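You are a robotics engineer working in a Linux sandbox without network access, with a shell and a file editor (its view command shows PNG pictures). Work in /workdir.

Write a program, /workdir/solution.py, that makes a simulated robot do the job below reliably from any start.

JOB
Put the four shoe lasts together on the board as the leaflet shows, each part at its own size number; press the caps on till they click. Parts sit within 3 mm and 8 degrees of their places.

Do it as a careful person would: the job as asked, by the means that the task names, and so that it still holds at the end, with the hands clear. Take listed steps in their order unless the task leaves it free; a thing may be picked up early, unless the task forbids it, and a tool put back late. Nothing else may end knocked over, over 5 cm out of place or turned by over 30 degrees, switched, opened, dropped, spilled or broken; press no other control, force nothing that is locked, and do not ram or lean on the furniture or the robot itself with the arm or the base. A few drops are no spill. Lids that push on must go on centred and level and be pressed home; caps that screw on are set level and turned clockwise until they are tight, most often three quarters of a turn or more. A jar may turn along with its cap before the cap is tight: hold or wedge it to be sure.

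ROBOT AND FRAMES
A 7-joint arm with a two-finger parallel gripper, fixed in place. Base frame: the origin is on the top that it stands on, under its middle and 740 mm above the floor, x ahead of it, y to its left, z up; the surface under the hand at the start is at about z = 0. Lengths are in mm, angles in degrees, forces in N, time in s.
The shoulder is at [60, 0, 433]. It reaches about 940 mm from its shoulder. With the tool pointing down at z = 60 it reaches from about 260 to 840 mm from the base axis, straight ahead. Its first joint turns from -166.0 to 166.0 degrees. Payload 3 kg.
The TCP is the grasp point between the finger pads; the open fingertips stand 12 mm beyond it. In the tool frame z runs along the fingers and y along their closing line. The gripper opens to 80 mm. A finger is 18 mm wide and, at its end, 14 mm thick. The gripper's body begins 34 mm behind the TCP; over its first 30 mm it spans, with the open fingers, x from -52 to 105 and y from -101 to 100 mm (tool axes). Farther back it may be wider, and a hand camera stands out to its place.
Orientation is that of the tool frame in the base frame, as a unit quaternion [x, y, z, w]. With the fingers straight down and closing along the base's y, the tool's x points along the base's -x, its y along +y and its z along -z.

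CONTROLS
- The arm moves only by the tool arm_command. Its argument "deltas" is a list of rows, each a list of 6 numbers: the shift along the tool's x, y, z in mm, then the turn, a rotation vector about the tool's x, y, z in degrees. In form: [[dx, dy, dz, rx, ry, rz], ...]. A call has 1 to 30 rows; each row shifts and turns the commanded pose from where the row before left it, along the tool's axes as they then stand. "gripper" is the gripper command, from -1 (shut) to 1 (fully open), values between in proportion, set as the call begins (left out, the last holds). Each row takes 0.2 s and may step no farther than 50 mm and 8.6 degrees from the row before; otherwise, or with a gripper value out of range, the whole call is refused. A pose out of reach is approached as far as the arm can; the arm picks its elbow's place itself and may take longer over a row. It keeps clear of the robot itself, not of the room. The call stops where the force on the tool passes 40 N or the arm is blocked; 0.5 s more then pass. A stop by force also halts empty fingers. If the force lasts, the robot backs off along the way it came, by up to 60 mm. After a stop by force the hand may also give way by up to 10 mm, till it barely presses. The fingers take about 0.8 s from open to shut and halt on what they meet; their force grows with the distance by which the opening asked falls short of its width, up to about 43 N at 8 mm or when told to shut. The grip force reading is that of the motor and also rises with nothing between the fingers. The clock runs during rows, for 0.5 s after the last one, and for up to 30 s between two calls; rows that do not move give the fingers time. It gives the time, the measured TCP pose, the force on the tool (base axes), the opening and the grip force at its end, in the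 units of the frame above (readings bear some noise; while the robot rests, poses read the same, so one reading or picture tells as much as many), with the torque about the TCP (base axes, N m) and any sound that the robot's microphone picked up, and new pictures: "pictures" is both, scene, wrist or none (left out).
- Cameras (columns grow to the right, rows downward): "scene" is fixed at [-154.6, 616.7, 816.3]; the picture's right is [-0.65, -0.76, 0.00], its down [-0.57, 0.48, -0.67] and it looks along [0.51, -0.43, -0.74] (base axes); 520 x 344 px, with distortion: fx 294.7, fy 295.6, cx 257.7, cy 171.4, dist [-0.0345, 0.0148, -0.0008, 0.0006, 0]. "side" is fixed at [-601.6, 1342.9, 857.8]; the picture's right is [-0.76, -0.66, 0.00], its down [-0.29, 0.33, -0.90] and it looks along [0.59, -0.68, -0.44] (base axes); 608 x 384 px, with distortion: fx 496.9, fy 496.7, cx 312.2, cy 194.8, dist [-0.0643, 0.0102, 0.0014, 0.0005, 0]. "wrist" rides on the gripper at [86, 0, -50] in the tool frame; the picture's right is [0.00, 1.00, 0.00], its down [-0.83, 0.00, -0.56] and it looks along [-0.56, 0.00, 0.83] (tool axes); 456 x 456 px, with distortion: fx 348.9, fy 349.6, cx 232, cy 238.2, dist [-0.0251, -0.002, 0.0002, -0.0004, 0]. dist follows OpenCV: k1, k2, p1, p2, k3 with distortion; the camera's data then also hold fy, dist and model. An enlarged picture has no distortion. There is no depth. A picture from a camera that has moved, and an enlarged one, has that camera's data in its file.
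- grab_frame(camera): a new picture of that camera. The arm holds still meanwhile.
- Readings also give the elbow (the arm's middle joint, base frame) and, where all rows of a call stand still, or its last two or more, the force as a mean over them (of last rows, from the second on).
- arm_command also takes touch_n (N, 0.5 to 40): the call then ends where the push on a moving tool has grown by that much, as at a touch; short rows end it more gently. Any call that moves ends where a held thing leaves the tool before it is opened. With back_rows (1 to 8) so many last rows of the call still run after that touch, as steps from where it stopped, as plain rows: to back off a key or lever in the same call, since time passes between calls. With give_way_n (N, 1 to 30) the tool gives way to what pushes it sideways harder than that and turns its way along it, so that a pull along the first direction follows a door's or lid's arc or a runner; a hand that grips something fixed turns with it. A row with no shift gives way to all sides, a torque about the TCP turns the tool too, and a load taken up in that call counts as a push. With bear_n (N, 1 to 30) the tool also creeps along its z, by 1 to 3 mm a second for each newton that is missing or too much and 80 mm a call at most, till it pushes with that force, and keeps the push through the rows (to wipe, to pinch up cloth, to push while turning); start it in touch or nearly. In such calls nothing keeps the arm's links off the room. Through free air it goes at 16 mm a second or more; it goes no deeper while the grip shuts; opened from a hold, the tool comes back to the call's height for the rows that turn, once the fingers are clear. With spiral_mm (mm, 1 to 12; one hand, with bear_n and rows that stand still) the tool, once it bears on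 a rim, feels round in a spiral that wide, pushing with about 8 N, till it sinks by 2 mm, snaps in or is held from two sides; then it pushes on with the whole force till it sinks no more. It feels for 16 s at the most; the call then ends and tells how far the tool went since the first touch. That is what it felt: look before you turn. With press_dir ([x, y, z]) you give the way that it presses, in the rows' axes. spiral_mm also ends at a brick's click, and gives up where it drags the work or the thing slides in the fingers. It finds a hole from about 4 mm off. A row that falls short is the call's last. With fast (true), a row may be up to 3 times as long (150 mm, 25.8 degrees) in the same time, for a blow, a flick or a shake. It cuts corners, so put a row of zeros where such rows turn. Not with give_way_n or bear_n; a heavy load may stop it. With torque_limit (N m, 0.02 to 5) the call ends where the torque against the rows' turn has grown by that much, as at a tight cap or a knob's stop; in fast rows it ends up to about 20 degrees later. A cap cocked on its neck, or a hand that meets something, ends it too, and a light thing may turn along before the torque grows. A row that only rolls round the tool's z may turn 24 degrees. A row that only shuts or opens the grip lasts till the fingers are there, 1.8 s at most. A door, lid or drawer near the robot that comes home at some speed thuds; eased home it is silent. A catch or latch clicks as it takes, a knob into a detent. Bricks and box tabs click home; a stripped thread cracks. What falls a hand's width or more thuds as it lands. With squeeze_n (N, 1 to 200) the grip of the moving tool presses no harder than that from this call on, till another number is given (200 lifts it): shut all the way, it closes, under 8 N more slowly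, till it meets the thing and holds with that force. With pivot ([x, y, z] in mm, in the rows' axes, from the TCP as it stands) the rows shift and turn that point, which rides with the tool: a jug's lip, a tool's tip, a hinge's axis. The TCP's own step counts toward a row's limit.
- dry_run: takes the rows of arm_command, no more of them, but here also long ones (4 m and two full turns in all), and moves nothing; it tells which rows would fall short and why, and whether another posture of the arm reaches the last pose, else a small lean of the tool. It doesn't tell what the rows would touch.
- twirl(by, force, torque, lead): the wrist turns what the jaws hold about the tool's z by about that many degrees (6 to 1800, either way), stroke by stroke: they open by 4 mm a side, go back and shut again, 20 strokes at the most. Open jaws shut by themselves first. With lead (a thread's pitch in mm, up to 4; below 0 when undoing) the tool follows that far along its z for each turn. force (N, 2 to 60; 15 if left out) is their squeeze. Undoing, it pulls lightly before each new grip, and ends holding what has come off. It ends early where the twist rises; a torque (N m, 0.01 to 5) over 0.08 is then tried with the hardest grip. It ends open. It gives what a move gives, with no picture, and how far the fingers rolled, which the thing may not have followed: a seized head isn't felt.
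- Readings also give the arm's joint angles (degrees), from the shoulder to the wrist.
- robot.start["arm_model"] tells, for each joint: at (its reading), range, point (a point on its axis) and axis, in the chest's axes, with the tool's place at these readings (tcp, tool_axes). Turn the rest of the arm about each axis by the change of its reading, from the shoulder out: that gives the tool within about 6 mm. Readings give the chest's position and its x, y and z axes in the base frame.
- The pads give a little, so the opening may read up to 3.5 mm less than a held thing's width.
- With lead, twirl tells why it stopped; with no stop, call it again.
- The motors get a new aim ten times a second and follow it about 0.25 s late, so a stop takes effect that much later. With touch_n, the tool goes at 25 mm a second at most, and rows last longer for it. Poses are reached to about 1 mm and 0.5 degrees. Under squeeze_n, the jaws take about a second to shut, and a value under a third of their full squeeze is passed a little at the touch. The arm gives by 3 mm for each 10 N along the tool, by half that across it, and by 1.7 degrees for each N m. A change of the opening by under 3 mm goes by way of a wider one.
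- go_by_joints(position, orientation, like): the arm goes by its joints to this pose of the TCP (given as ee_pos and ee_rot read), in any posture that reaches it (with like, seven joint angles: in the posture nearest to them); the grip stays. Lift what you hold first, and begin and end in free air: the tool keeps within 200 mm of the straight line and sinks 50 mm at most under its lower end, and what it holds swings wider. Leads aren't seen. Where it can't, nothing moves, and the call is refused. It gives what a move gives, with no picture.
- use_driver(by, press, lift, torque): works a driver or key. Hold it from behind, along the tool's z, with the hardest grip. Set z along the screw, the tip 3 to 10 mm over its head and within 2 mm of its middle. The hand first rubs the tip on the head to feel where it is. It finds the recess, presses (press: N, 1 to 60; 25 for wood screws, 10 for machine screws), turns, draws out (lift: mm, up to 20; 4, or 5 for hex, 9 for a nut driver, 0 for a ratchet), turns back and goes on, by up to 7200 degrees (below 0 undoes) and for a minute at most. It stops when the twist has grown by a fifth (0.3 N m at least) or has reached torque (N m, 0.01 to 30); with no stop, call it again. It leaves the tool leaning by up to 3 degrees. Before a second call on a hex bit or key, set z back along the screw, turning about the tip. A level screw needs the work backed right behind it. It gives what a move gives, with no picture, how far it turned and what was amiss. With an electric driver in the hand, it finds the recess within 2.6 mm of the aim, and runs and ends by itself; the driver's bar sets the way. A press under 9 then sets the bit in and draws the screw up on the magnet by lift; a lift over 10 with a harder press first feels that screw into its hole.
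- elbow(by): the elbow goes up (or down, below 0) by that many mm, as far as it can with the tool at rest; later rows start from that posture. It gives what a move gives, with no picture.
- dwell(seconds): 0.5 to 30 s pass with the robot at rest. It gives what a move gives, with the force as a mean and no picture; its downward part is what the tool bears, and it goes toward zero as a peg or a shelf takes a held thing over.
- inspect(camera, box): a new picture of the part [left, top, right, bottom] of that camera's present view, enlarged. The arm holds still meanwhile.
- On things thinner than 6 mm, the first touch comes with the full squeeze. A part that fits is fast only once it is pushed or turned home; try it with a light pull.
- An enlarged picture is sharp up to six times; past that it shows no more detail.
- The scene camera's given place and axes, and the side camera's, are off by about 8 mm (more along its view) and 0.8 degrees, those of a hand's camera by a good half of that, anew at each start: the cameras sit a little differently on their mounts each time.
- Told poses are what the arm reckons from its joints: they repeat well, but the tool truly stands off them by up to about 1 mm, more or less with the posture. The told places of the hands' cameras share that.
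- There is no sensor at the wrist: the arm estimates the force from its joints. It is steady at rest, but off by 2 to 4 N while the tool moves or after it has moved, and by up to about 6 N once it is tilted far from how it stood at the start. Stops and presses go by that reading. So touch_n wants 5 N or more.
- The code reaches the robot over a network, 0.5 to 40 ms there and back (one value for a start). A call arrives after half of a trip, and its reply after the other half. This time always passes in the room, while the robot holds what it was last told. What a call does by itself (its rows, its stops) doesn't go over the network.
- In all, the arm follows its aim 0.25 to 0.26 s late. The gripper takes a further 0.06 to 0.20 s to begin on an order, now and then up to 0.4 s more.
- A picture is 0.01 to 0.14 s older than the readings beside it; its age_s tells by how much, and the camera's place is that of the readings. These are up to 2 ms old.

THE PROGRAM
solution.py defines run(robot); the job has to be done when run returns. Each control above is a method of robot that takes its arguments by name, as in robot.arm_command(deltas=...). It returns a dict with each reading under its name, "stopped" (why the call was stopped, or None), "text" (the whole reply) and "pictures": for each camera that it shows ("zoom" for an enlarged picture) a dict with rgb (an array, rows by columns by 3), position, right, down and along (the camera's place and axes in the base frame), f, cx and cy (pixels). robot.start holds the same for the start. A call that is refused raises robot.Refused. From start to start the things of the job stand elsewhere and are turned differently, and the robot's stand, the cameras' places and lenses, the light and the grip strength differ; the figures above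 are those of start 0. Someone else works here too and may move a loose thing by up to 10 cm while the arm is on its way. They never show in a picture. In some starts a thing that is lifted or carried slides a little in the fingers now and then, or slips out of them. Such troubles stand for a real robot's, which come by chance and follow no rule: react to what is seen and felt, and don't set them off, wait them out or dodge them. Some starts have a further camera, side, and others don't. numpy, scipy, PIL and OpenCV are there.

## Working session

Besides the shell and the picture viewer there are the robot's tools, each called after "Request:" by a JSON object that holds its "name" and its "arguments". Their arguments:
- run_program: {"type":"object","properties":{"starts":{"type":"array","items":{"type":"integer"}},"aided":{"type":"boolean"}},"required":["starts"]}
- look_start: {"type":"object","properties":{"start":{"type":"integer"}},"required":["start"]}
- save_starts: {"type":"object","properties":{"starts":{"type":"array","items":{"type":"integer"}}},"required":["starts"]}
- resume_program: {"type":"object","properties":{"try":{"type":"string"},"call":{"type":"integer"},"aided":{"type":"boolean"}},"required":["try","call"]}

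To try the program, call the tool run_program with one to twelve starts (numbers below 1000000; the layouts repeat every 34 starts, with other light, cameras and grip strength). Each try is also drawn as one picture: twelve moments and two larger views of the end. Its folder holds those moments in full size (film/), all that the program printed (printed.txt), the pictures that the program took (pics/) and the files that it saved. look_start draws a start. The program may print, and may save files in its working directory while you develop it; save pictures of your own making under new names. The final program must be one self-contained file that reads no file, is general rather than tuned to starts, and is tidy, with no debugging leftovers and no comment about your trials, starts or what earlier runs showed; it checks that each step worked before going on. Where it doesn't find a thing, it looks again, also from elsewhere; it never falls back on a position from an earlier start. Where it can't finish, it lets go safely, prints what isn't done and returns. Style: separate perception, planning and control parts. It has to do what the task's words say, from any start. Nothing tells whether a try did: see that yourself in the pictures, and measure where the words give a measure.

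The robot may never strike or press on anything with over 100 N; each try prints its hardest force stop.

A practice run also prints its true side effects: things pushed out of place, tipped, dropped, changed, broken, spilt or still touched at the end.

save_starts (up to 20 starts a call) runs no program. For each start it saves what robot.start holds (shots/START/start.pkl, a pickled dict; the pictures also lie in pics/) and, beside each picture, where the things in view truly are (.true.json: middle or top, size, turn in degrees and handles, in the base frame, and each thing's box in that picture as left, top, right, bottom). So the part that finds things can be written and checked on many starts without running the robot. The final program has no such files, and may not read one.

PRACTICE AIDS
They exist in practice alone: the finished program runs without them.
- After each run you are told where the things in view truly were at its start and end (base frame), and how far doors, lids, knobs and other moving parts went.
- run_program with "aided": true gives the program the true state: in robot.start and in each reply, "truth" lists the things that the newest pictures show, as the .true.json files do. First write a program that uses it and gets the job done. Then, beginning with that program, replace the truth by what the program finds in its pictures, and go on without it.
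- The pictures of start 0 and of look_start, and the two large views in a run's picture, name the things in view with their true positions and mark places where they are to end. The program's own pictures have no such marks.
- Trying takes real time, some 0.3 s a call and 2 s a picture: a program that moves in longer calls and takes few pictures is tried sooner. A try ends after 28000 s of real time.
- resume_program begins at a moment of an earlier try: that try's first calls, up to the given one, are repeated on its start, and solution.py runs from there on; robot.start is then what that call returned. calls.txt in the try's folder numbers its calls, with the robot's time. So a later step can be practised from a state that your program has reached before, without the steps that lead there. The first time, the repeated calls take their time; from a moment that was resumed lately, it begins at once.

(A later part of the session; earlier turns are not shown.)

View /workdir/runs/036_start3422/film.png

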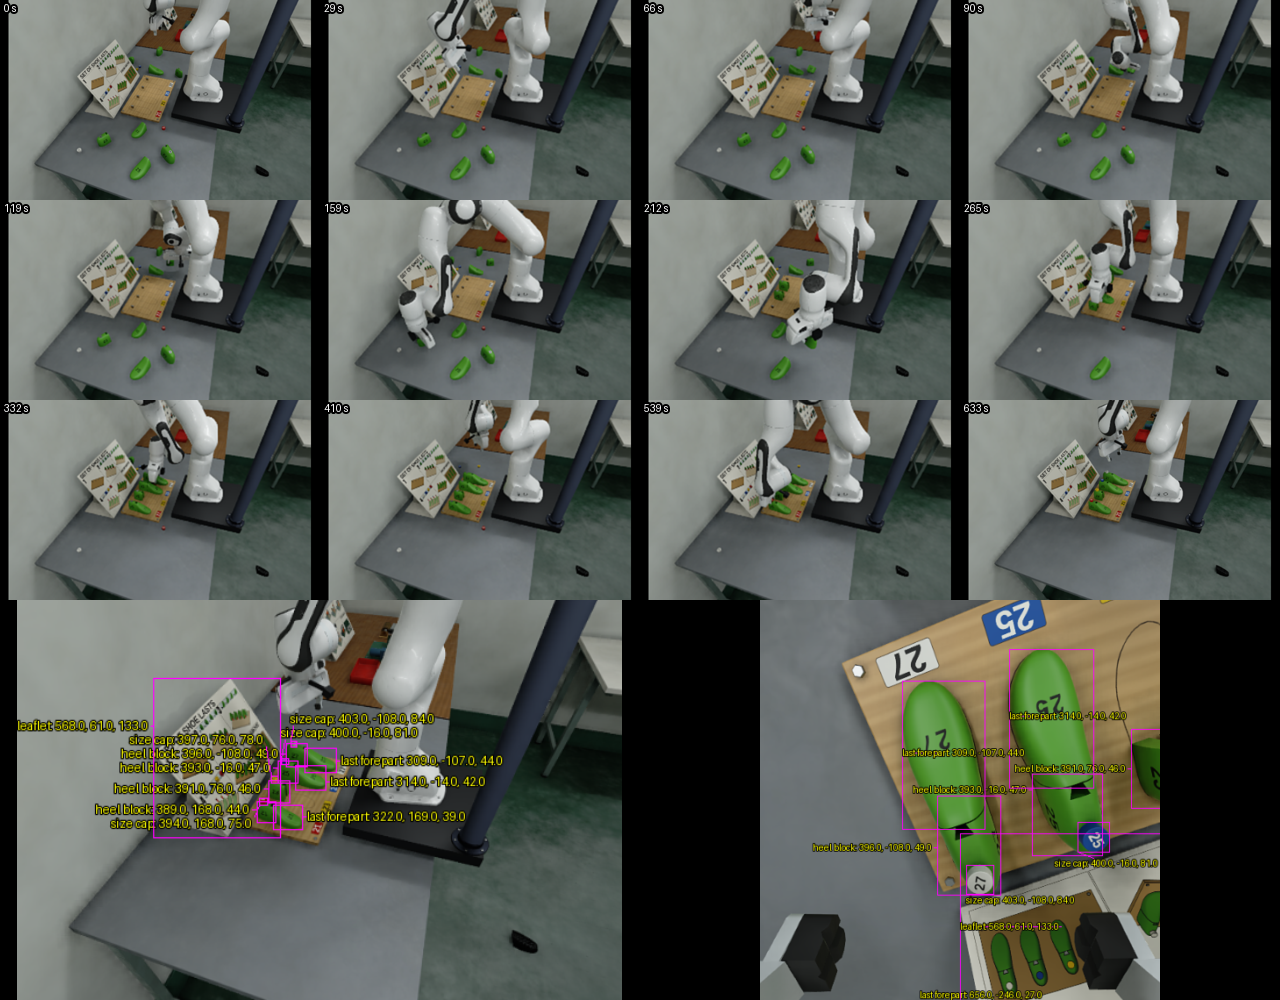

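```bash
cd /workdir && cat dev/m2_plan.py
```

```text
# ======================================================================================================================
# Planning
#
# A grasp is the tool's pose in the frame of the thing. A way is a list of tool poses with straight moves between them.
# A posture is the seven joint angles.
# ======================================================================================================================

OPEN, FINGERTIP = 80.0, 12.0
STAND_OFF = 100.0
ATTEMPTS = 24
DOVETAIL_PLAY = shift(x=0.8)
TWIST_MIDDLE = -JOINT_RANGE[6].mean()
HAND_BOXES = [np.array(box, float) for box in (
    [[-21, -101, -150], [21, 101, -34]],    # palm, with the handle and the cable behind it
    [[-52, -18, -82], [-21, 18, -43]],      # block on the palm
    [[72, -13, -85], [110, 13, -50]],       # camera
    [[21, -13, -99], [82, 13, -68]],        # its stalk
    [[-48, -48, -290], [48, 48, -100]])]    # flange
FOREARM_BOX = np.array([[-55.0, -82.0, -265.0], [55.0, 125.0, 53.0]])
WRIST_BOX = np.array([[0.0, -56.0, -290.0], [136.0, 56.0, -155.0]])


def pointing_down(yaw, pitch=0.0):
    """The tool with its camera looking toward yaw; with pitch above 0 the fingertips lead that way too."""
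    return turn(z=yaw) @ turn(y=180.0 - pitch)


def yaw_of(tool):
    return heading(tool[:3, 1]) - 90.0


def bearing_of(tool):
    return heading(tool[:3, 3] - SHOULDER)


def twist_of(tool, near):
    """How far the wrist is wound: the tool's yaw against its bearing from the shoulder."""
    return near + wrapped(yaw_of(tool) - bearing_of(tool) - near)


def around_shoulder(bearing, radius, height=0.0):
    """A pose at this distance from the first joint's axis, with its x pointing away from it."""
    return shift(*SHOULDER[:2], height) @ turn(z=bearing) @ shift(x=radius)


def line(start, goal, count):
    """The poses of a straight move, without its start."""
    step = difference(start, goal)
    return [stepped(start, step * share) for share in np.linspace(0, 1, count + 1)[1:]]


def upper_rim(box, spacing):
    points = box_points(np.c_[box[:, :2], box[[1, 1], 2]], spacing)
    return points[box_distance(points[:, :2], box[:, :2]) > -1]


BOARD_RIM = np.vstack([upper_rim(BOARD_BOX, 7) - [0, 0, depth] for depth in (0, BOARD_TOP / 2)])
STAND_POINTS = np.vstack([box_points(STAND_BOX, 15), upper_rim(STAND_BOX, 3)])
TRUNK_POINTS = np.vstack([TRUNK_RADIUS * circle(30) + [*SHOULDER[:2], z] for z in np.arange(*TRUNK_BOX[:, 2], 20)])


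class Obstacles:
    """All that the arm and its load must keep clear of, as points with a margin each."""

    def __init__(self, scene, without=(), margin=3.0):
        sheet = leaflet_points(np.linspace(-0.5, 0.5, 43)[:, None], np.linspace(0, 1, 41)).reshape(-1, 3)
        strut = box_points(np.array([[-LEAFLET_DEPTH, -20.0, 0.0], [-LEAFLET_LEAN + 30, 20.0, 200.0]]), 20)
        foot = box_points(np.array([[-LEAFLET_DEPTH, -LEAFLET_WIDTH / 2, 0.0], [0.0, LEAFLET_WIDTH / 2, 0.0]]), 15)
        groups = [(TRUNK_POINTS, 5.0), (STAND_POINTS, 6.0), (box_points(POST_BOX, 25), 20.0),
                  (carry(scene.leaflet, np.vstack([sheet, strut, foot])), margin + 3)]
        groups += [(carry(frame, corners(box)), margin) for frame, box in scene.board_fittings()]
        groups.append((carry(scene.board, BOARD_RIM) - [0, 0, margin], margin))
        groups += [(carry(thing.pose, thing.shape.points), margin) for thing in scene.known() if thing not in without]
        self.points = np.vstack([points for points, _ in groups])
        self.margins = np.concatenate([np.full(len(points), room) for points, room in groups])
        self.arm_margins = np.r_[np.full(len(TRUNK_POINTS), -np.inf), self.margins[len(TRUNK_POINTS):]]
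        self.to_board, self.to_wall, self.wall_margin = inverse(scene.board), inverse(scene.wall), margin + 3
        self.tree = KDTree(self.points)

    def _gap(self, frame, box, margins):
        near = self.tree.query_ball_point(carry(frame, box.mean(axis=0)), np.linalg.norm(box[1] - box[0]) / 2 + 30)
        distances = box_distance(carry(inverse(frame), self.points[near]), box) - margins[near]
        outline = carry(frame, corners(box))
        over_ground = min(outline[:, 2].min(), box_distance(carry(self.to_board, outline), BOARD_BOX).min())
        return min(distances.min(initial=10.0), carry(self.to_wall, outline)[:, 0].min() - self.wall_margin,
                   5 * (over_ground - 1.0))

    def hand_room(self, tool, opening):
        """The least room (mm) beyond the margins that the hand has."""
        return min(self._gap(tool, box, self.margins) for box in finger_boxes(opening) + HAND_BOXES)

    def thing_room(self, shape, frame):
        """How far the nearest point lies outside a thing that has this pose, with no margin."""
        near = self.tree.query_ball_point(carry(frame, shape.centre), np.linalg.norm(np.ptp(shape.box, axis=0)) / 2)
        return shape.gaps(carry(inverse(frame), self.points[near])).min(initial=10.0)

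    def wrist_room(self, joints):
        """The least room of forearm and wrist, which the robot keeps off its own trunk by itself."""
        frames, boxes = arm_frames(joints), (FOREARM_BOX, WRIST_BOX)
        return min(min(self._gap(frame, box, self.arm_margins), carry(frame, corners(box))[:, 2].min() - 20.0)
                   for frame, box in zip(frames, boxes))

    def rooms(self, tool, opening, load=None, joints=None):
        """The room of the hand, of the wrist and of the load: a held thing's pose in the tool frame, and its box."""
        joints = easiest_posture([tool])[1] if joints is None else joints
        return (self.hand_room(tool, opening), -np.inf if joints is None else self.wrist_room(joints),
                self._gap(tool @ load[0], load[1], self.margins) if load else 0.0)


def is_free(rooms):
    """Whether a way with these rooms is free: it may start and end in tight places, but not lead through one."""
    rooms = np.minimum(rooms, 0.0)
    before, after = np.maximum.accumulate(rooms), np.maximum.accumulate(rooms[::-1])[::-1]
    return (rooms >= np.minimum(before, after) - 1.0).all()


def strain(joints):
    """How awkward a posture is, by its swung elbow, its wound wrist and the joints near their ends."""
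    margin = np.minimum(joints - JOINT_RANGE[:, 0], JOINT_RANGE[:, 1] - joints)
    cost = (joints[..., 2] / 60) ** 2 + (joints[..., 4] / 100) ** 2 + ((np.maximum(0, 10 - margin) / 6) ** 2).sum(-1)
    return np.where((margin > 1.5).all(axis=-1), cost, np.inf)


def easiest_posture(way):
    """The least strain with which the arm can follow a way, and the posture at its end (None if it can't)."""
    options = np.array([postures(tool) for tool in way])
    cost = strain(options).max(axis=0)
    return cost.min(), options[-1, cost.argmin()] if np.isfinite(cost.min()) else None


def postures_along(joints, way):
    """The postures in which the arm will follow a way by itself: each is the nearest to the one before."""
    for tool in way:
        options = postures(tool)
        distances = np.linalg.norm(options - joints, axis=1)
        if np.isfinite(distances).any():
            joints = options[np.nanargmin(distances + 1e3 * np.isinf(strain(options)))]
        yield joints


def wrist_clears(joints, way, obstacles):
    """Whether wrist and forearm have room all along a way that starts from this posture."""
    needed = min(0.0, obstacles.wrist_room(joints) - 1.0)
    return all(obstacles.wrist_room(posture) >= needed for posture in postures_along(joints, way))


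def swings(start, goal, twists):
    """Ways round the shoulder from start to goal, the most direct one first. twists: the wrist's at both ends."""
    first, last = (np.array([bearing_of(tool), np.linalg.norm((tool[:3, 3] - SHOULDER)[:2]), tool[2, 3], twist, share])
                   for tool, twist, share in zip((start, goal), twists, (0, 1)))
    leans = [turn(z=-yaw_of(tool)) @ pose(rotation=tool[:3, :3]) for tool in (start, goal)]
    lean = difference(*leans)
    for height, radii in itertools.product((0, 170, 230, 310, 390), ((0, 900), (330, 900), (330, 500), (330, 380))):
        ends = [np.r_[end[0], np.clip(end[1], *radii), max(end[2], height), end[3:]] for end in (first, last)]
        way = []
        for one, other in itertools.pairwise([first, *ends, last]):
            span = other - one
            length = np.linalg.norm([np.radians(span[0]) * max(one[1], other[1]), span[1], span[2]])
            angle = np.hypot(span[0] + span[3], np.linalg.norm(lean[3:]) * span[4])
            count = int(np.ceil(max(length / 44, angle / 8) - 1e-6))
            way += [around_shoulder(*station[:3]) @ turn(z=station[3]) @ stepped(leans[0], lean * station[4])
                    for station in np.linspace(one, other, count + 1)[1:]]
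        yield way or [goal]


def free_swings(joints, goal, obstacles, opening, load=None):
    """A few swings from a posture to a pose that are within reach and have room all the way."""
    start = tool_of(joints)
    twist = twist_of(start, -joints[4] - joints[6])
    first = obstacles.rooms(start, opening, load, joints)
    windings = sorted(twist_of(goal, TWIST_MIDDLE) + np.array([-360, 0, 360]), key=lambda end: abs(end - TWIST_MIDDLE))
    for end in (end for end in windings if abs(end - TWIST_MIDDLE) < 200):
        yield from itertools.islice((way for way in swings(start, goal, (twist, end))
                                     if is_free([first] + [obstacles.rooms(tool, opening, load) for tool in way])), 2)


def cut_up(start, goal, step):
    """The postures from one to another, without the first, so close that no joint turns by more than the step."""
    return np.linspace(start, goal, int(np.ceil(np.abs(goal - start).max() / step)) + 1)[1:]


def joints_have_room(joints, goal, obstacles, opening, load):
    """Whether the arm can go by its joints from one posture to another with room all the way."""
    return goal is not None and is_free([obstacles.rooms(tool_of(between), opening, load, between)
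                                         for between in [joints, *cut_up(joints, goal, 4)]])


def relaxed_postures(joints, obstacles, opening, load=None):
    """Easy postures nearby to which the arm can go by its joints."""
    start = tool_of(joints)
    twist = np.clip(twist_of(start, -joints[4] - joints[6]), -100, 190)
    bearing = np.clip(bearing_of(start), -120, 120)
    for radius, height in ((np.linalg.norm((start[:3, 3] - SHOULDER)[:2]), 170), (370, 190), (360, 280), (380, 420)):
        tool = around_shoulder(bearing, np.clip(radius, 360, 600), max(height, start[2, 3]))
        _, goal = easiest_posture([tool @ pointing_down(twist)])
        if joints_have_room(joints, goal, obstacles, opening, load):
            yield goal


def entry_postures(joints, way, obstacles, opening, load=None):
    """Postures above the start of a way that suit all of that way, and to which the arm can go by its joints."""
    for rise in (40, 120, 200, 280):
        ascent = way[:1] + line(way[0], shift(z=rise) @ way[0], rise // 40)
        _, goal = easiest_posture(way + ascent[-1:])
        if (is_free([obstacles.rooms(tool, opening, load) for tool in ascent])
                and joints_have_room(joints, goal, obstacles, opening, load)):
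            yield goal


@dataclass
class Grasp:
    """With aside, the hand comes down off centre along its closing line and the near finger draws the thing in."""
    tool: np.ndarray
    opening: float
    width: float
    cost: float
    aside: float = 0.0

    def at(self, frame):
        """The tool pose for taking a thing that has this pose."""
        return frame @ self.tool @ shift(y=self.aside)


def pinch(position, yaw, pitch):
    """The tool whose fingertips meet at this position."""
    return shift(*position) @ pointing_down(yaw, pitch) @ shift(z=-FINGERTIP)


def cap_grasps():
    for yaw, pitch in itertools.product(range(0, 360, 10), (0, -15, 15, -30, 30)):
        slant = np.sin(np.radians(pitch))
        tool = pinch((0, 0, 2.2 + (9 - 7 * abs(slant)) * abs(slant)), yaw, pitch) @ shift(x=-7 * slant)
        yield Grasp(tool, 40.0, 2 * CAP_RADIUS, abs(pitch) / 10)


def part_grasps(kind, size):
    """Grasps across the part, best low down and near its centre of mass, with the camera facing the joint."""
    length, height = last_length(size), joint_height(size)
    if kind == HEEL:
        spots = [(-0.19 * length, height - below, cost) for below, cost in ((32, 0), (27, 0.7), (21, 1.6))]
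        spots.append((-13.0, height - 26, 2))
        stances = list(itertools.product((180, 0), (0, -15, 15, -30, 30)))
    else:
        spots = [(share * length, z, aft + high) for share, aft in ((0.135, 0), (0.085, 1.5))
                 for z, high in ((height / 2 - 11.2, 0), (height / 3 + 2, 4.5))]
        stances = [(0, pitch) for pitch in (0, 8, -15, 15, -30)]
    for (x, z, cost), (yaw, pitch), room in itertools.product(spots, stances, (18.0, 9.0)):
        _, half, _, top, _, exponent = last_profile(size, JOINT + (x + np.array([0.0, 9.0])) / length)
        width = 2 * (half * (1 - (z / top) ** exponent) ** (1 / exponent)).max()
        yield Grasp(pinch((x, 0, z), yaw, pitch), min(OPEN, 2 * half.max() + room), width,
                    cost + abs(pitch) / 10 + 2 * (yaw != stances[0][0]) + (room < 18))


@lru_cache(maxsize=None)
def fitting_grasps(kind, size):
    """The grasps on an upright thing with which it can be assembled."""
    return list(cap_grasps() if kind == CAP else part_grasps(kind, size))


def pinch_lines(thing):
    """Lines along which the fingers can close on a thing: a point, a direction and a cost."""
    if thing.kind == CAP:
        directions = [(turn(z=yaw) @ turn(x=roll))[:3, 1] for yaw in range(0, 180, 10) for roll in (0, 8, -8)]
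        return [(thing.centre, direction, 6 * abs(direction @ thing.pose[:3, 2])) for direction in directions]
    length, height = last_length(thing.size), joint_height(thing.size)
    if thing.kind == HEEL:
        points = [((-0.19 * length, 0, 0.38 * height), 0), ((-13, 0, 0.5 * height), 2.5)]
        turns = [(0, 0, 0), (0, 90, 0.5), (90, 0, 3), (10, 0, 2), (20, 0, 3), (0, 20, 4)]
    else:
        points = [((0.2 * length, -1, 12), 0), ((0.1 * length, 0, 14), 2), ((0.33 * length, -1, 8), 2.5)]
        turns = [(0, 0, 0), (90, 0, 1.5), (10, 0, 1), (20, 0, 1.5), (40, 0, 2.5), (0, 18, 4), (0, 35, 6)]
    turns += [(-roll, -yaw, cost) for roll, yaw, cost in turns if (roll + yaw) % 90]
    return [(carry(thing.pose, point), (thing.pose @ turn(x=roll, z=yaw))[:3, 1], aside + askew)
            for point, aside in points for roll, yaw, askew in turns]


@lru_cache(maxsize=None)
def hand_corners(opening):
    return np.vstack([corners(box) for box in finger_boxes(opening) + HAND_BOXES])


def deepest_grasp(thing, aim, ground, room, height):
    """The grasp nearest to a tool pose that keeps this height over the ground; None if it is too shallow."""
    skin = carry(inverse(aim) @ thing.pose, thing.shape.skin)
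    grasps = []
    for x in (0.0, -4.0, 4.0, -8.0, 8.0):
< truncated lines 289-295 >
.../ aim[2, 2], beneath[:, 2].min() - HAND_BOXES[0][1, 2] - 2.5)
        held = between[np.abs(between[:, 2] - z - 2) < 10, 1]
        if z > (-13.0 if thing.kind == CAP else -22.0) and opening > np.ptp(near) + 6 and len(held):
            cost = np.hypot(x, z) / 7 + (thing.kind == CAP) * max(0.0, -9.0 - z)
            grasps.append(Grasp(inverse(thing.pose) @ aim @ shift(x, y, z), opening, np.ptp(held), cost))
    return min(grasps, key=lambda grasp: grasp.cost, default=None)


def loose_grasps(thing, ground):
    """Grasps from all sides on a thing in any attitude, which serve for moving it or setting it upright."""
    fits = ((20.0, 1.8), (7.0, 1.8), (7.0, 5.3)) if thing.kind == CAP else ((20.0, 1.8), (10.0, 1.8))
    for point, across, cost in pinch_lines(thing):
        if abs(across[2]) > 0.42:
            continue
        for side, pitch, (room, height) in itertools.product((1, -1), range(-50, 36, 5), fits):
            aim = shift(*point) @ pointing_down(heading(side * across) - 90)
            aim = aim @ turn(x=-np.degrees(np.arcsin(side * across[2]))) @ turn(y=-pitch)
            if grasp := deepest_grasp(thing, aim, ground, room, height):
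                grasp.cost += cost + abs(pitch) / 30 + 3 * abs(across[2]) + (room < 20)
                yield grasp
                spare = (OPEN - grasp.opening) / 2
                for aside in (-spare, spare) if room < 20 and spare > 4 else ():
                    yield Grasp(grasp.tool, OPEN, grasp.width, grasp.cost + 2, aside)


@lru_cache(maxsize=None)
def hand_leans():
    """Directions in the tool frame that can be made to point down."""
    return np.array([(turn(y=pitch) @ turn(x=roll))[:3, 2]
                     for pitch, roll in itertools.product(range(-70, 71, 5), range(-48, 49, 8))])


@lru_cache(maxsize=None)
def toppling(shape):
    """A tree of directions in a shape's frame, and the likely cost of how it ends when let go with each one down."""
    cube = box_points(np.outer([-12, 12], [1, 1, 1]), 1)
    tree = KDTree(unit(cube[np.abs(cube).max(axis=1) > 11.5]))
    heights = ((shape.hull - shape.mass) @ tree.data.T).max(axis=0)
    near = tree.query(tree.data, 25)[1]
    lower = near[np.arange(tree.n), heights[near[:, :9]].argmin(axis=1)]
    for _ in range(7):
        lower = lower[lower]
    tilt = np.degrees(np.arccos(-tree.data[lower, 2]))
    return tree, np.where(tilt < 20, 0.0, 4 + tilt / 10)[near].mean(axis=1)


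def landings(shape, in_hand, opening):
    """Costs and poses over the origin in which a held thing can be let go: best upright, or tipping over to that."""
    downs = np.vstack([hand_leans() @ in_hand[:3, :3], [0, 0, -1]])
    lowest, hand = ((points @ downs.T).max(axis=0)
                    for points in (shape.points, carry(inverse(in_hand), hand_corners(opening))))
    drop = np.maximum(0.0, hand + 3.0 - lowest)
    tree, outcomes = toppling(shape)
    tilt, lean = np.degrees(np.arccos(np.clip([-downs[:, 2], downs @ in_hand[2, :3]], -1, 1)))
    costs = outcomes[tree.query(downs)[1]] + np.minimum(tilt, 90) / 12 + drop / 4 + (lean / 45) ** 3
    for best in costs.argsort():
        frame = levelling(downs[best])
        yield costs[best], shift(*-carry(frame, shape.mass)[:2], lowest[best] + drop[best]) @ frame


def backed_off(tool):
    return tool @ shift(z=-STAND_OFF)


def approach(tool):
    """The way straight in to a pose from its stand-off."""
    return [backed_off(tool)] + line(backed_off(tool), tool, 4)


def lift(thing, tool, opening, obstacles):
    """The way out from a grasp: up, as little as gives room for what follows, then back along the fingers."""
    def room(step):
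        load_room = obstacles.thing_room(thing.shape, step @ inverse(tool) @ thing.pose) - 2
        return min(0.0, obstacles.hand_room(step, opening), load_room)

    ways = ([shift(z=rise) @ tool, shift(z=rise) @ backed_off(tool)] for rise in (10, 25, 45, 65, 1))
    return max(ways, key=lambda way: min(map(room, line(tool, way[0], 3)[1:] + line(*way, 8))))


def approach_cost(tool, opening, obstacles, slack=2.5):
    """The cost of going straight in to a pose: high where the hand cuts into the margins, infinite beyond slack."""
    way, room = approach(tool), 0.0
    for step in way[::-1]:
        room = min(room, obstacles.hand_room(step, opening))
        if room < -slack:
            return np.inf
    cost, joints = easiest_posture(way[::2])
    if joints is None or obstacles.wrist_room(joints) < 0:
        return np.inf
    return 0.6 * cost + max(-2 * room, -10 * room - 20)


def goal_of(scene, thing):
    """Where a thing is to end. A heel has some play about its peg, which the forepart is to take out."""
    if thing.kind == HEEL:
        return scene.lane(thing.size)
    heel, peg = scene.thing(HEEL, thing.size).pose, shift(x=peg_x(thing.size))
    if thing.kind == FOREPART:
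        return pose((heel @ peg)[:3, 3], scene.board[:3, :3]) @ inverse(peg)
    return heel @ seat_on_heel(thing.size)


def dovetail_way(forepart, joint):
    """The poses of a forepart from where it waits, in sight of the dovetail, to where its tenon has entered.

    Where the robot's stand overhangs the place, it comes from the side with its toe dipped, to pass beneath.
    """
    level, foot = joint @ shift(z=joint_height(forepart.size)), shift(z=TENON_BOX[0, 2])
    column = STAND_BOX + [[0, 0, 0], [0, 0, 500]]

    def first_clear(steps, room):
        return next((step for step in steps
                     if box_distance(carry(level @ step, forepart.shape.skin), column).min() > room), steps[0])

    def dipped(height):
        return first_clear([shift(z=height) @ foot @ turn(y=dip) @ inverse(foot) for dip in range(25)], 2.0)

    waiting = first_clear([shift(22, 0, 6)] + [shift(0, y, 6) for y in sorted(range(-50, 51, 5), key=abs)], 7.0)
    if tilt_of(dipped(6)) > 0:
        steps = [shift(y=waiting[1, 3]) @ dipped(2.5), dipped(2.5), dipped(1.6)]
    else:
        steps = [shift(z=6), shift(z=3)]
    return [level @ step for step in (waiting, *steps, dipped(0.8), dipped(-7.5))]


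def is_at_place(scene, thing):
    """A heel that stands upright near its place can only be on its peg; the others are measured against it."""
    if not thing.upright or not (thing.kind == HEEL or scene.thing(HEEL, thing.size).placed):
        return False
    error = np.linalg.norm(thing.centre - carry(goal_of(scene, thing), thing.shape.centre))
    return error < (6.0 if thing.kind == HEEL else 2.2)


def is_in_dovetail(scene, thing):
    """Whether a thing is a forepart whose tenon sits in its heel, even if askew or not quite down."""
    if thing.kind != FOREPART or not scene.thing(HEEL, thing.size).placed:
        return False
    error = difference(goal_of(scene, thing), thing.pose)
    return np.linalg.norm(error[:2]) < 5 and error[2] < joint_height(thing.size) / 2


def things_due(scene):
    """The things of the leaflet's earliest unfinished step that are still worth trying, the least troublesome first."""
    left = [thing for thing in scene.things if not thing.placed and thing.failures < ATTEMPTS
            and (thing.kind == HEEL or scene.thing(HEEL, thing.size).placed)]
    return sorted((thing for thing in left if thing.kind == left[0].kind), key=lambda thing: thing.failures)


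def goals_for(scene, thing, tool_in_thing):
    """The poses in which a held thing may end: a cap may be turned about its pin to suit the hand."""
    if thing.kind != CAP:
        return [goal_of(scene, thing)]
    return [goal_of(scene, thing) @ turn(z=yaw - yaw_of(tool_in_thing)) for yaw in (180, 0, 135, 225, 90, 270)]


def best_first(options, extra_cost):
    """The options of (cost, option) pairs by their cost plus an extra one, which is only worked out when needed."""
    queue = [(cost, number, False, option) for number, (cost, option) in enumerate(options)]
    heapq.heapify(queue)
    while queue:
        cost, number, complete, option = heapq.heappop(queue)
        if complete:
            yield option
        elif np.isfinite(cost := cost + extra_cost(option)):
            heapq.heappush(queue, (cost, number, True, option))


def repeats(thing, tool):
    """How often the hand has already come to a thing in about this pose, which is given in the thing's frame."""
    return sum((np.abs(tool - tried) < [0.2, 0.2, 0.2, 4.0]).all() for tried in thing.tried)


def pick_plans(scene, thing, fitting, obstacles=None):
    """Grasps with which the thing can be taken and then assembled (if fitting) or set down; the best one first."""
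    obstacles = obstacles or Obstacles(scene, without=[thing])

    def effort(grasp):
        tool, closing = grasp.at(thing.pose), np.linspace(grasp.width, grasp.opening, 3, endpoint=False)
        cost = approach_cost(tool, grasp.opening, obstacles, slack=2.5 if fitting else 3.8)
        if not np.isfinite(cost) or any(obstacles.hand_room(tool, opening) < -4.5 for opening in closing):
            return np.inf
        if not fitting:
            return cost + next(landings(thing.shape, inverse(grasp.tool), grasp.width + 20))[0]
        costs = (approach_cost(goal @ grasp.tool, grasp.width + 10, obstacles, slack=1.5)
                 for goal in goals_for(scene, thing, grasp.tool))
        return cost + next(filter(np.isfinite, costs), np.inf)

    if fitting:
        grasps = fitting_grasps(thing.kind, thing.size) if thing.upright else []
    else:
        grasps = loose_grasps(thing, scene.ground)
    return best_first([(grasp.cost + 2.5 * repeats(thing, grasp.tool), grasp) for grasp in grasps], effort)


def blockers(scene, thing):
    """The loose neighbours without any one of which the thing could be taken."""
    for other in scene.known(but=thing):
        if (not other.placed and np.linalg.norm(other.centre - thing.centre) < 200
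                and next(pick_plans(scene, thing, False, Obstacles(scene, without=[thing, other])), None)):
            yield other


def escapes(scene, thing, obstacles):
    """Costs and shifts by which a thing can slide from a tight place toward open ground."""
    tall = KDTree(15 * np.unique(np.round(obstacles.points[obstacles.points[:, 2] > 3 * BOARD_TOP, :2] / 15), axis=0))
    needed = min(0.0, obstacles.thing_room(thing.shape, thing.pose)) - 2.0

    def fits(slide):
        return (obstacles.thing_room(thing.shape, shift(*slide) @ thing.pose) > needed
                and scene.off_table(thing.centre + slide) < max(30.0, scene.off_table(thing.centre)))

    def cost(slide):
        return np.linalg.norm(slide) / 50 - np.minimum(110.0, tall.query((thing.centre + slide)[:2], 40)[0]).mean() / 5

    for ahead in circle(24) @ scene.board[:3, :3].T:
        slides = list(itertools.takewhile(fits, np.outer(range(10, 330, 10), ahead)))
        useful = [(cost(slide), slide) for slide in slides[3::4] if cost(slide) < cost(0 * slide)]
        yield from useful[:1] + sorted(useful[1:], key=lambda escape: escape[0])[:2]


def pusher(thing, ahead, rotation, ground, high):
    """The tool that stands behind a thing with shut fingers, ready to push at its centre of mass or near its top."""
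    mass, hull = carry(thing.pose, thing.shape.mass), carry(thing.pose, thing.shape.hull)
    tool = shift(*mass) @ rotation @ shift(z=-FINGERTIP)
    tips = carry(tool, np.vstack([corners(box) for box in finger_boxes(0.0)[::2]]))
    back = (tips @ ahead).max() - (hull @ ahead).min() + 6.0
    height = max(mass[2] - 2.0, ground(mass) + 2.5, high * (hull[:, 2].max() - 12.0))
    return shift(z=height - tips[:, 2].min()) @ shift(*-back * ahead) @ tool


def shoves(scene, thing):
    """Tool poses at the start and at the end of pushes that free a thing which no grasp reaches; the best first."""
    around, along = Obstacles(scene), Obstacles(scene, without=[thing])
    stances = list(itertools.product(range(0, 360, 30), range(-40, 31, 10), (0, -15, 15), {False, thing.kind != CAP}))
    options = []
    for cost, slide in sorted(escapes(scene, thing, along), key=lambda escape: escape[0])[:30]:
        for yaw, pitch, roll, high in stances:
            rotation = pointing_down(heading(slide) + yaw, pitch) @ turn(x=roll)
            start = pusher(thing, unit(slide), rotation, scene.ground, high)
            askew = (abs(pitch) + abs(roll)) / 20 + 2 * (yaw % 90 > 0) + 4 * high
            again = 2.5 * repeats(thing, inverse(thing.pose) @ start)
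            options.append((cost + askew + again, (start, shift(*slide) @ start)))

    def effort(ends):
        cost = approach_cost(ends[0], 0.0, around)
        if np.isfinite(cost) and all(along.hand_room(tool, 0.0) > -2.0 for tool in line(*ends, 12)):
            return cost + approach_cost(ends[1], 0.0, along)
        return np.inf

    return best_first(options, effort)


def free_spots(scene, thing):
    """Spots on the table with room all round, turned so that the thing is handy there; near ones first."""
    others = Obstacles(scene, without=[thing]).points[:, :2]
    others = np.vstack([others, carry(scene.board, box_points(BOARD_BOX, 30))[:, :2]])
    needed, spots = np.linalg.norm(np.ptp(thing.shape.hull[:, :2], axis=0)) / 2 + 12, []
    for angle, radius in itertools.product(range(-120, 121, 4), range(320, 660, 25)):
        frame = around_shoulder(angle, radius)
        room = np.linalg.norm(others - frame[:2, 3], axis=1).min()
        if room > needed and scene.off_table(frame[:3, 3]) < 15:
            spots.append((np.linalg.norm(frame[:3, 3] - thing.centre) + abs(radius - 450) - 6 * min(room, 140), frame))
    ahead = 180 * (thing.kind == HEEL)
    return [frame @ turn(z=yaw + ahead) for _, frame in sorted(spots, key=lambda spot: spot[0])[:20:2]
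            for yaw in (90, 135, 45, 180, 0, -45, -90)]


def search_places(last_seen):
    """Points to look at for a missing thing and the sides to look from: where it was, then all over the table."""
    near = [] if last_seen is None else [(last_seen, side) for side in (0, 180, 90, -90)]
    rings = ((420, 0, range(120, -121, -40)), (190, 180, range(-100, 101, 50)), (720, 0, range(125, -126, -25)),
             (420, 120, range(-100, 101, 40)))
    return near + [(around_shoulder(bearing, radius)[:3, 3], side)
                   for radius, side, bearings in rings for bearing in bearings]


def viewpoints(point, distance, yaws, obstacles):
    """Tool poses from which the camera has a point in the middle of its picture, the handiest first."""
    tools = []
    for yaw, pitch in itertools.product(yaws, (-15, 0, -30, 15)):
        camera = pointing_down(yaw, pitch) @ TOLD_MOUNT
        tool = shift(*(point - distance * camera[:3, 2] - camera[:3, 3])) @ pointing_down(yaw, pitch)
        cramped = max(0.0, 270 - np.linalg.norm((tool[:3, 3] - SHOULDER)[:2])) / 15
        tools.append((abs(pitch + 10) / 10 + abs(wrapped(yaw - yaws[0])) / 60 + cramped, tool))

    def effort(tool):
        return easiest_posture([tool])[0] if min(obstacles.rooms(tool, OPEN)) >= 0 else np.inf

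    return best_first(tools, effort)
```

```bash
cd /workdir && ls runs/036_start3422/pics | grep png | tr '\n' ' '; echo; grep -n -i "stop\|left the" runs/036_start3422/calls.txt | head -20; wc -l runs/036_start3422/calls.txt; sed -n 1,5p runs/036_start3422/calls.txt
```

```text
000_scene.png 000_side.png 000_wrist.png 003_wrist.png 006_wrist.png 008_wrist.png 010_wrist.png 013_wrist.png 015_wrist.png 017_wrist.png 024_wrist.png 030_wrist.png 033_wrist.png 038_wrist.png 043_wrist.png 050_wrist.png 055_wrist.png 058_wrist.png 062_wrist.png 066_wrist.png 073_wrist.png 078_wrist.png 081_wrist.png 104_wrist.png 107_wrist.png 110_wrist.png 114_wrist.png 120_wrist.png 124_wrist.png 131_wrist.png 133_wrist.png 137_wrist.png 141_wrist.png 145_wrist.png 150_wrist.png 157_wrist.png 159_wrist.png 162_wrist.png 166_wrist.png 171_wrist.png 175_wrist.png 184_wrist.png 186_wrist.png 189_wrist.png 194_wrist.png 200_wrist.png 204_wrist.png 211_wrist.png 213_wrist.png 216_wrist.png 221_wrist.png 225_wrist.png 229_wrist.png 236_wrist.png 238_wrist.png 240_wrist.png 242_wrist.png 244_wrist.png 246_wrist.png 251_wrist.png 258_wrist.png 262_wrist.png 269_wrist.png 271_wrist.png 273_wrist.png 275_wrist.png 277_wrist.png 279_wrist.png 281_wrist.png 287_wrist.png 292_wrist.png 296_wrist.png 302_wrist.png 304_wrist.png 306_wrist.png 308_wrist.png 310_wrist.png 312_wrist.png 318_wrist.png 325_wrist.png 330_wrist.png 333_wrist.png 339_wrist.png 343_wrist.png 346_wrist.png 350_wrist.png 353_wrist.png 357_wrist.png 361_wrist.png 365_wrist.png 380_wrist.png 383_wrist.png 386_wrist.png 389_wrist.png 394_wrist.png 398_wrist.png 401_wrist.png 404_wrist.png 407_wrist.png 410_wrist.png 416_wrist.png 420_wrist.png 423_wrist.png 426_wrist.png 429_wrist.png 434_wrist.png 439_wrist.png 442_wrist.png 445_wrist.png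 448_wrist.png 453_wrist.png 457_wrist.png 460_wrist.png 463_wrist.png 466_wrist.png 471_wrist.png 475_wrist.png 485_wrist.png 492_wrist.png 498_wrist.png 502_wrist.png 510_wrist.png 516_wrist.png 520_wrist.png 524_wrist.png 531_wrist.png 538_wrist.png 542_wrist.png 546_wrist.png 553_wrist.png 559_wrist.png 563_wrist.png 566_wrist.png 569_wrist.png 574_wrist.png 
528 runs/036_start3422/calls.txt
1 1.5 s arm_command
2 4.9 s arm_command
3 4.9 s grab_frame
4 6.8 s arm_command
5 6.8 s grab_frame
```

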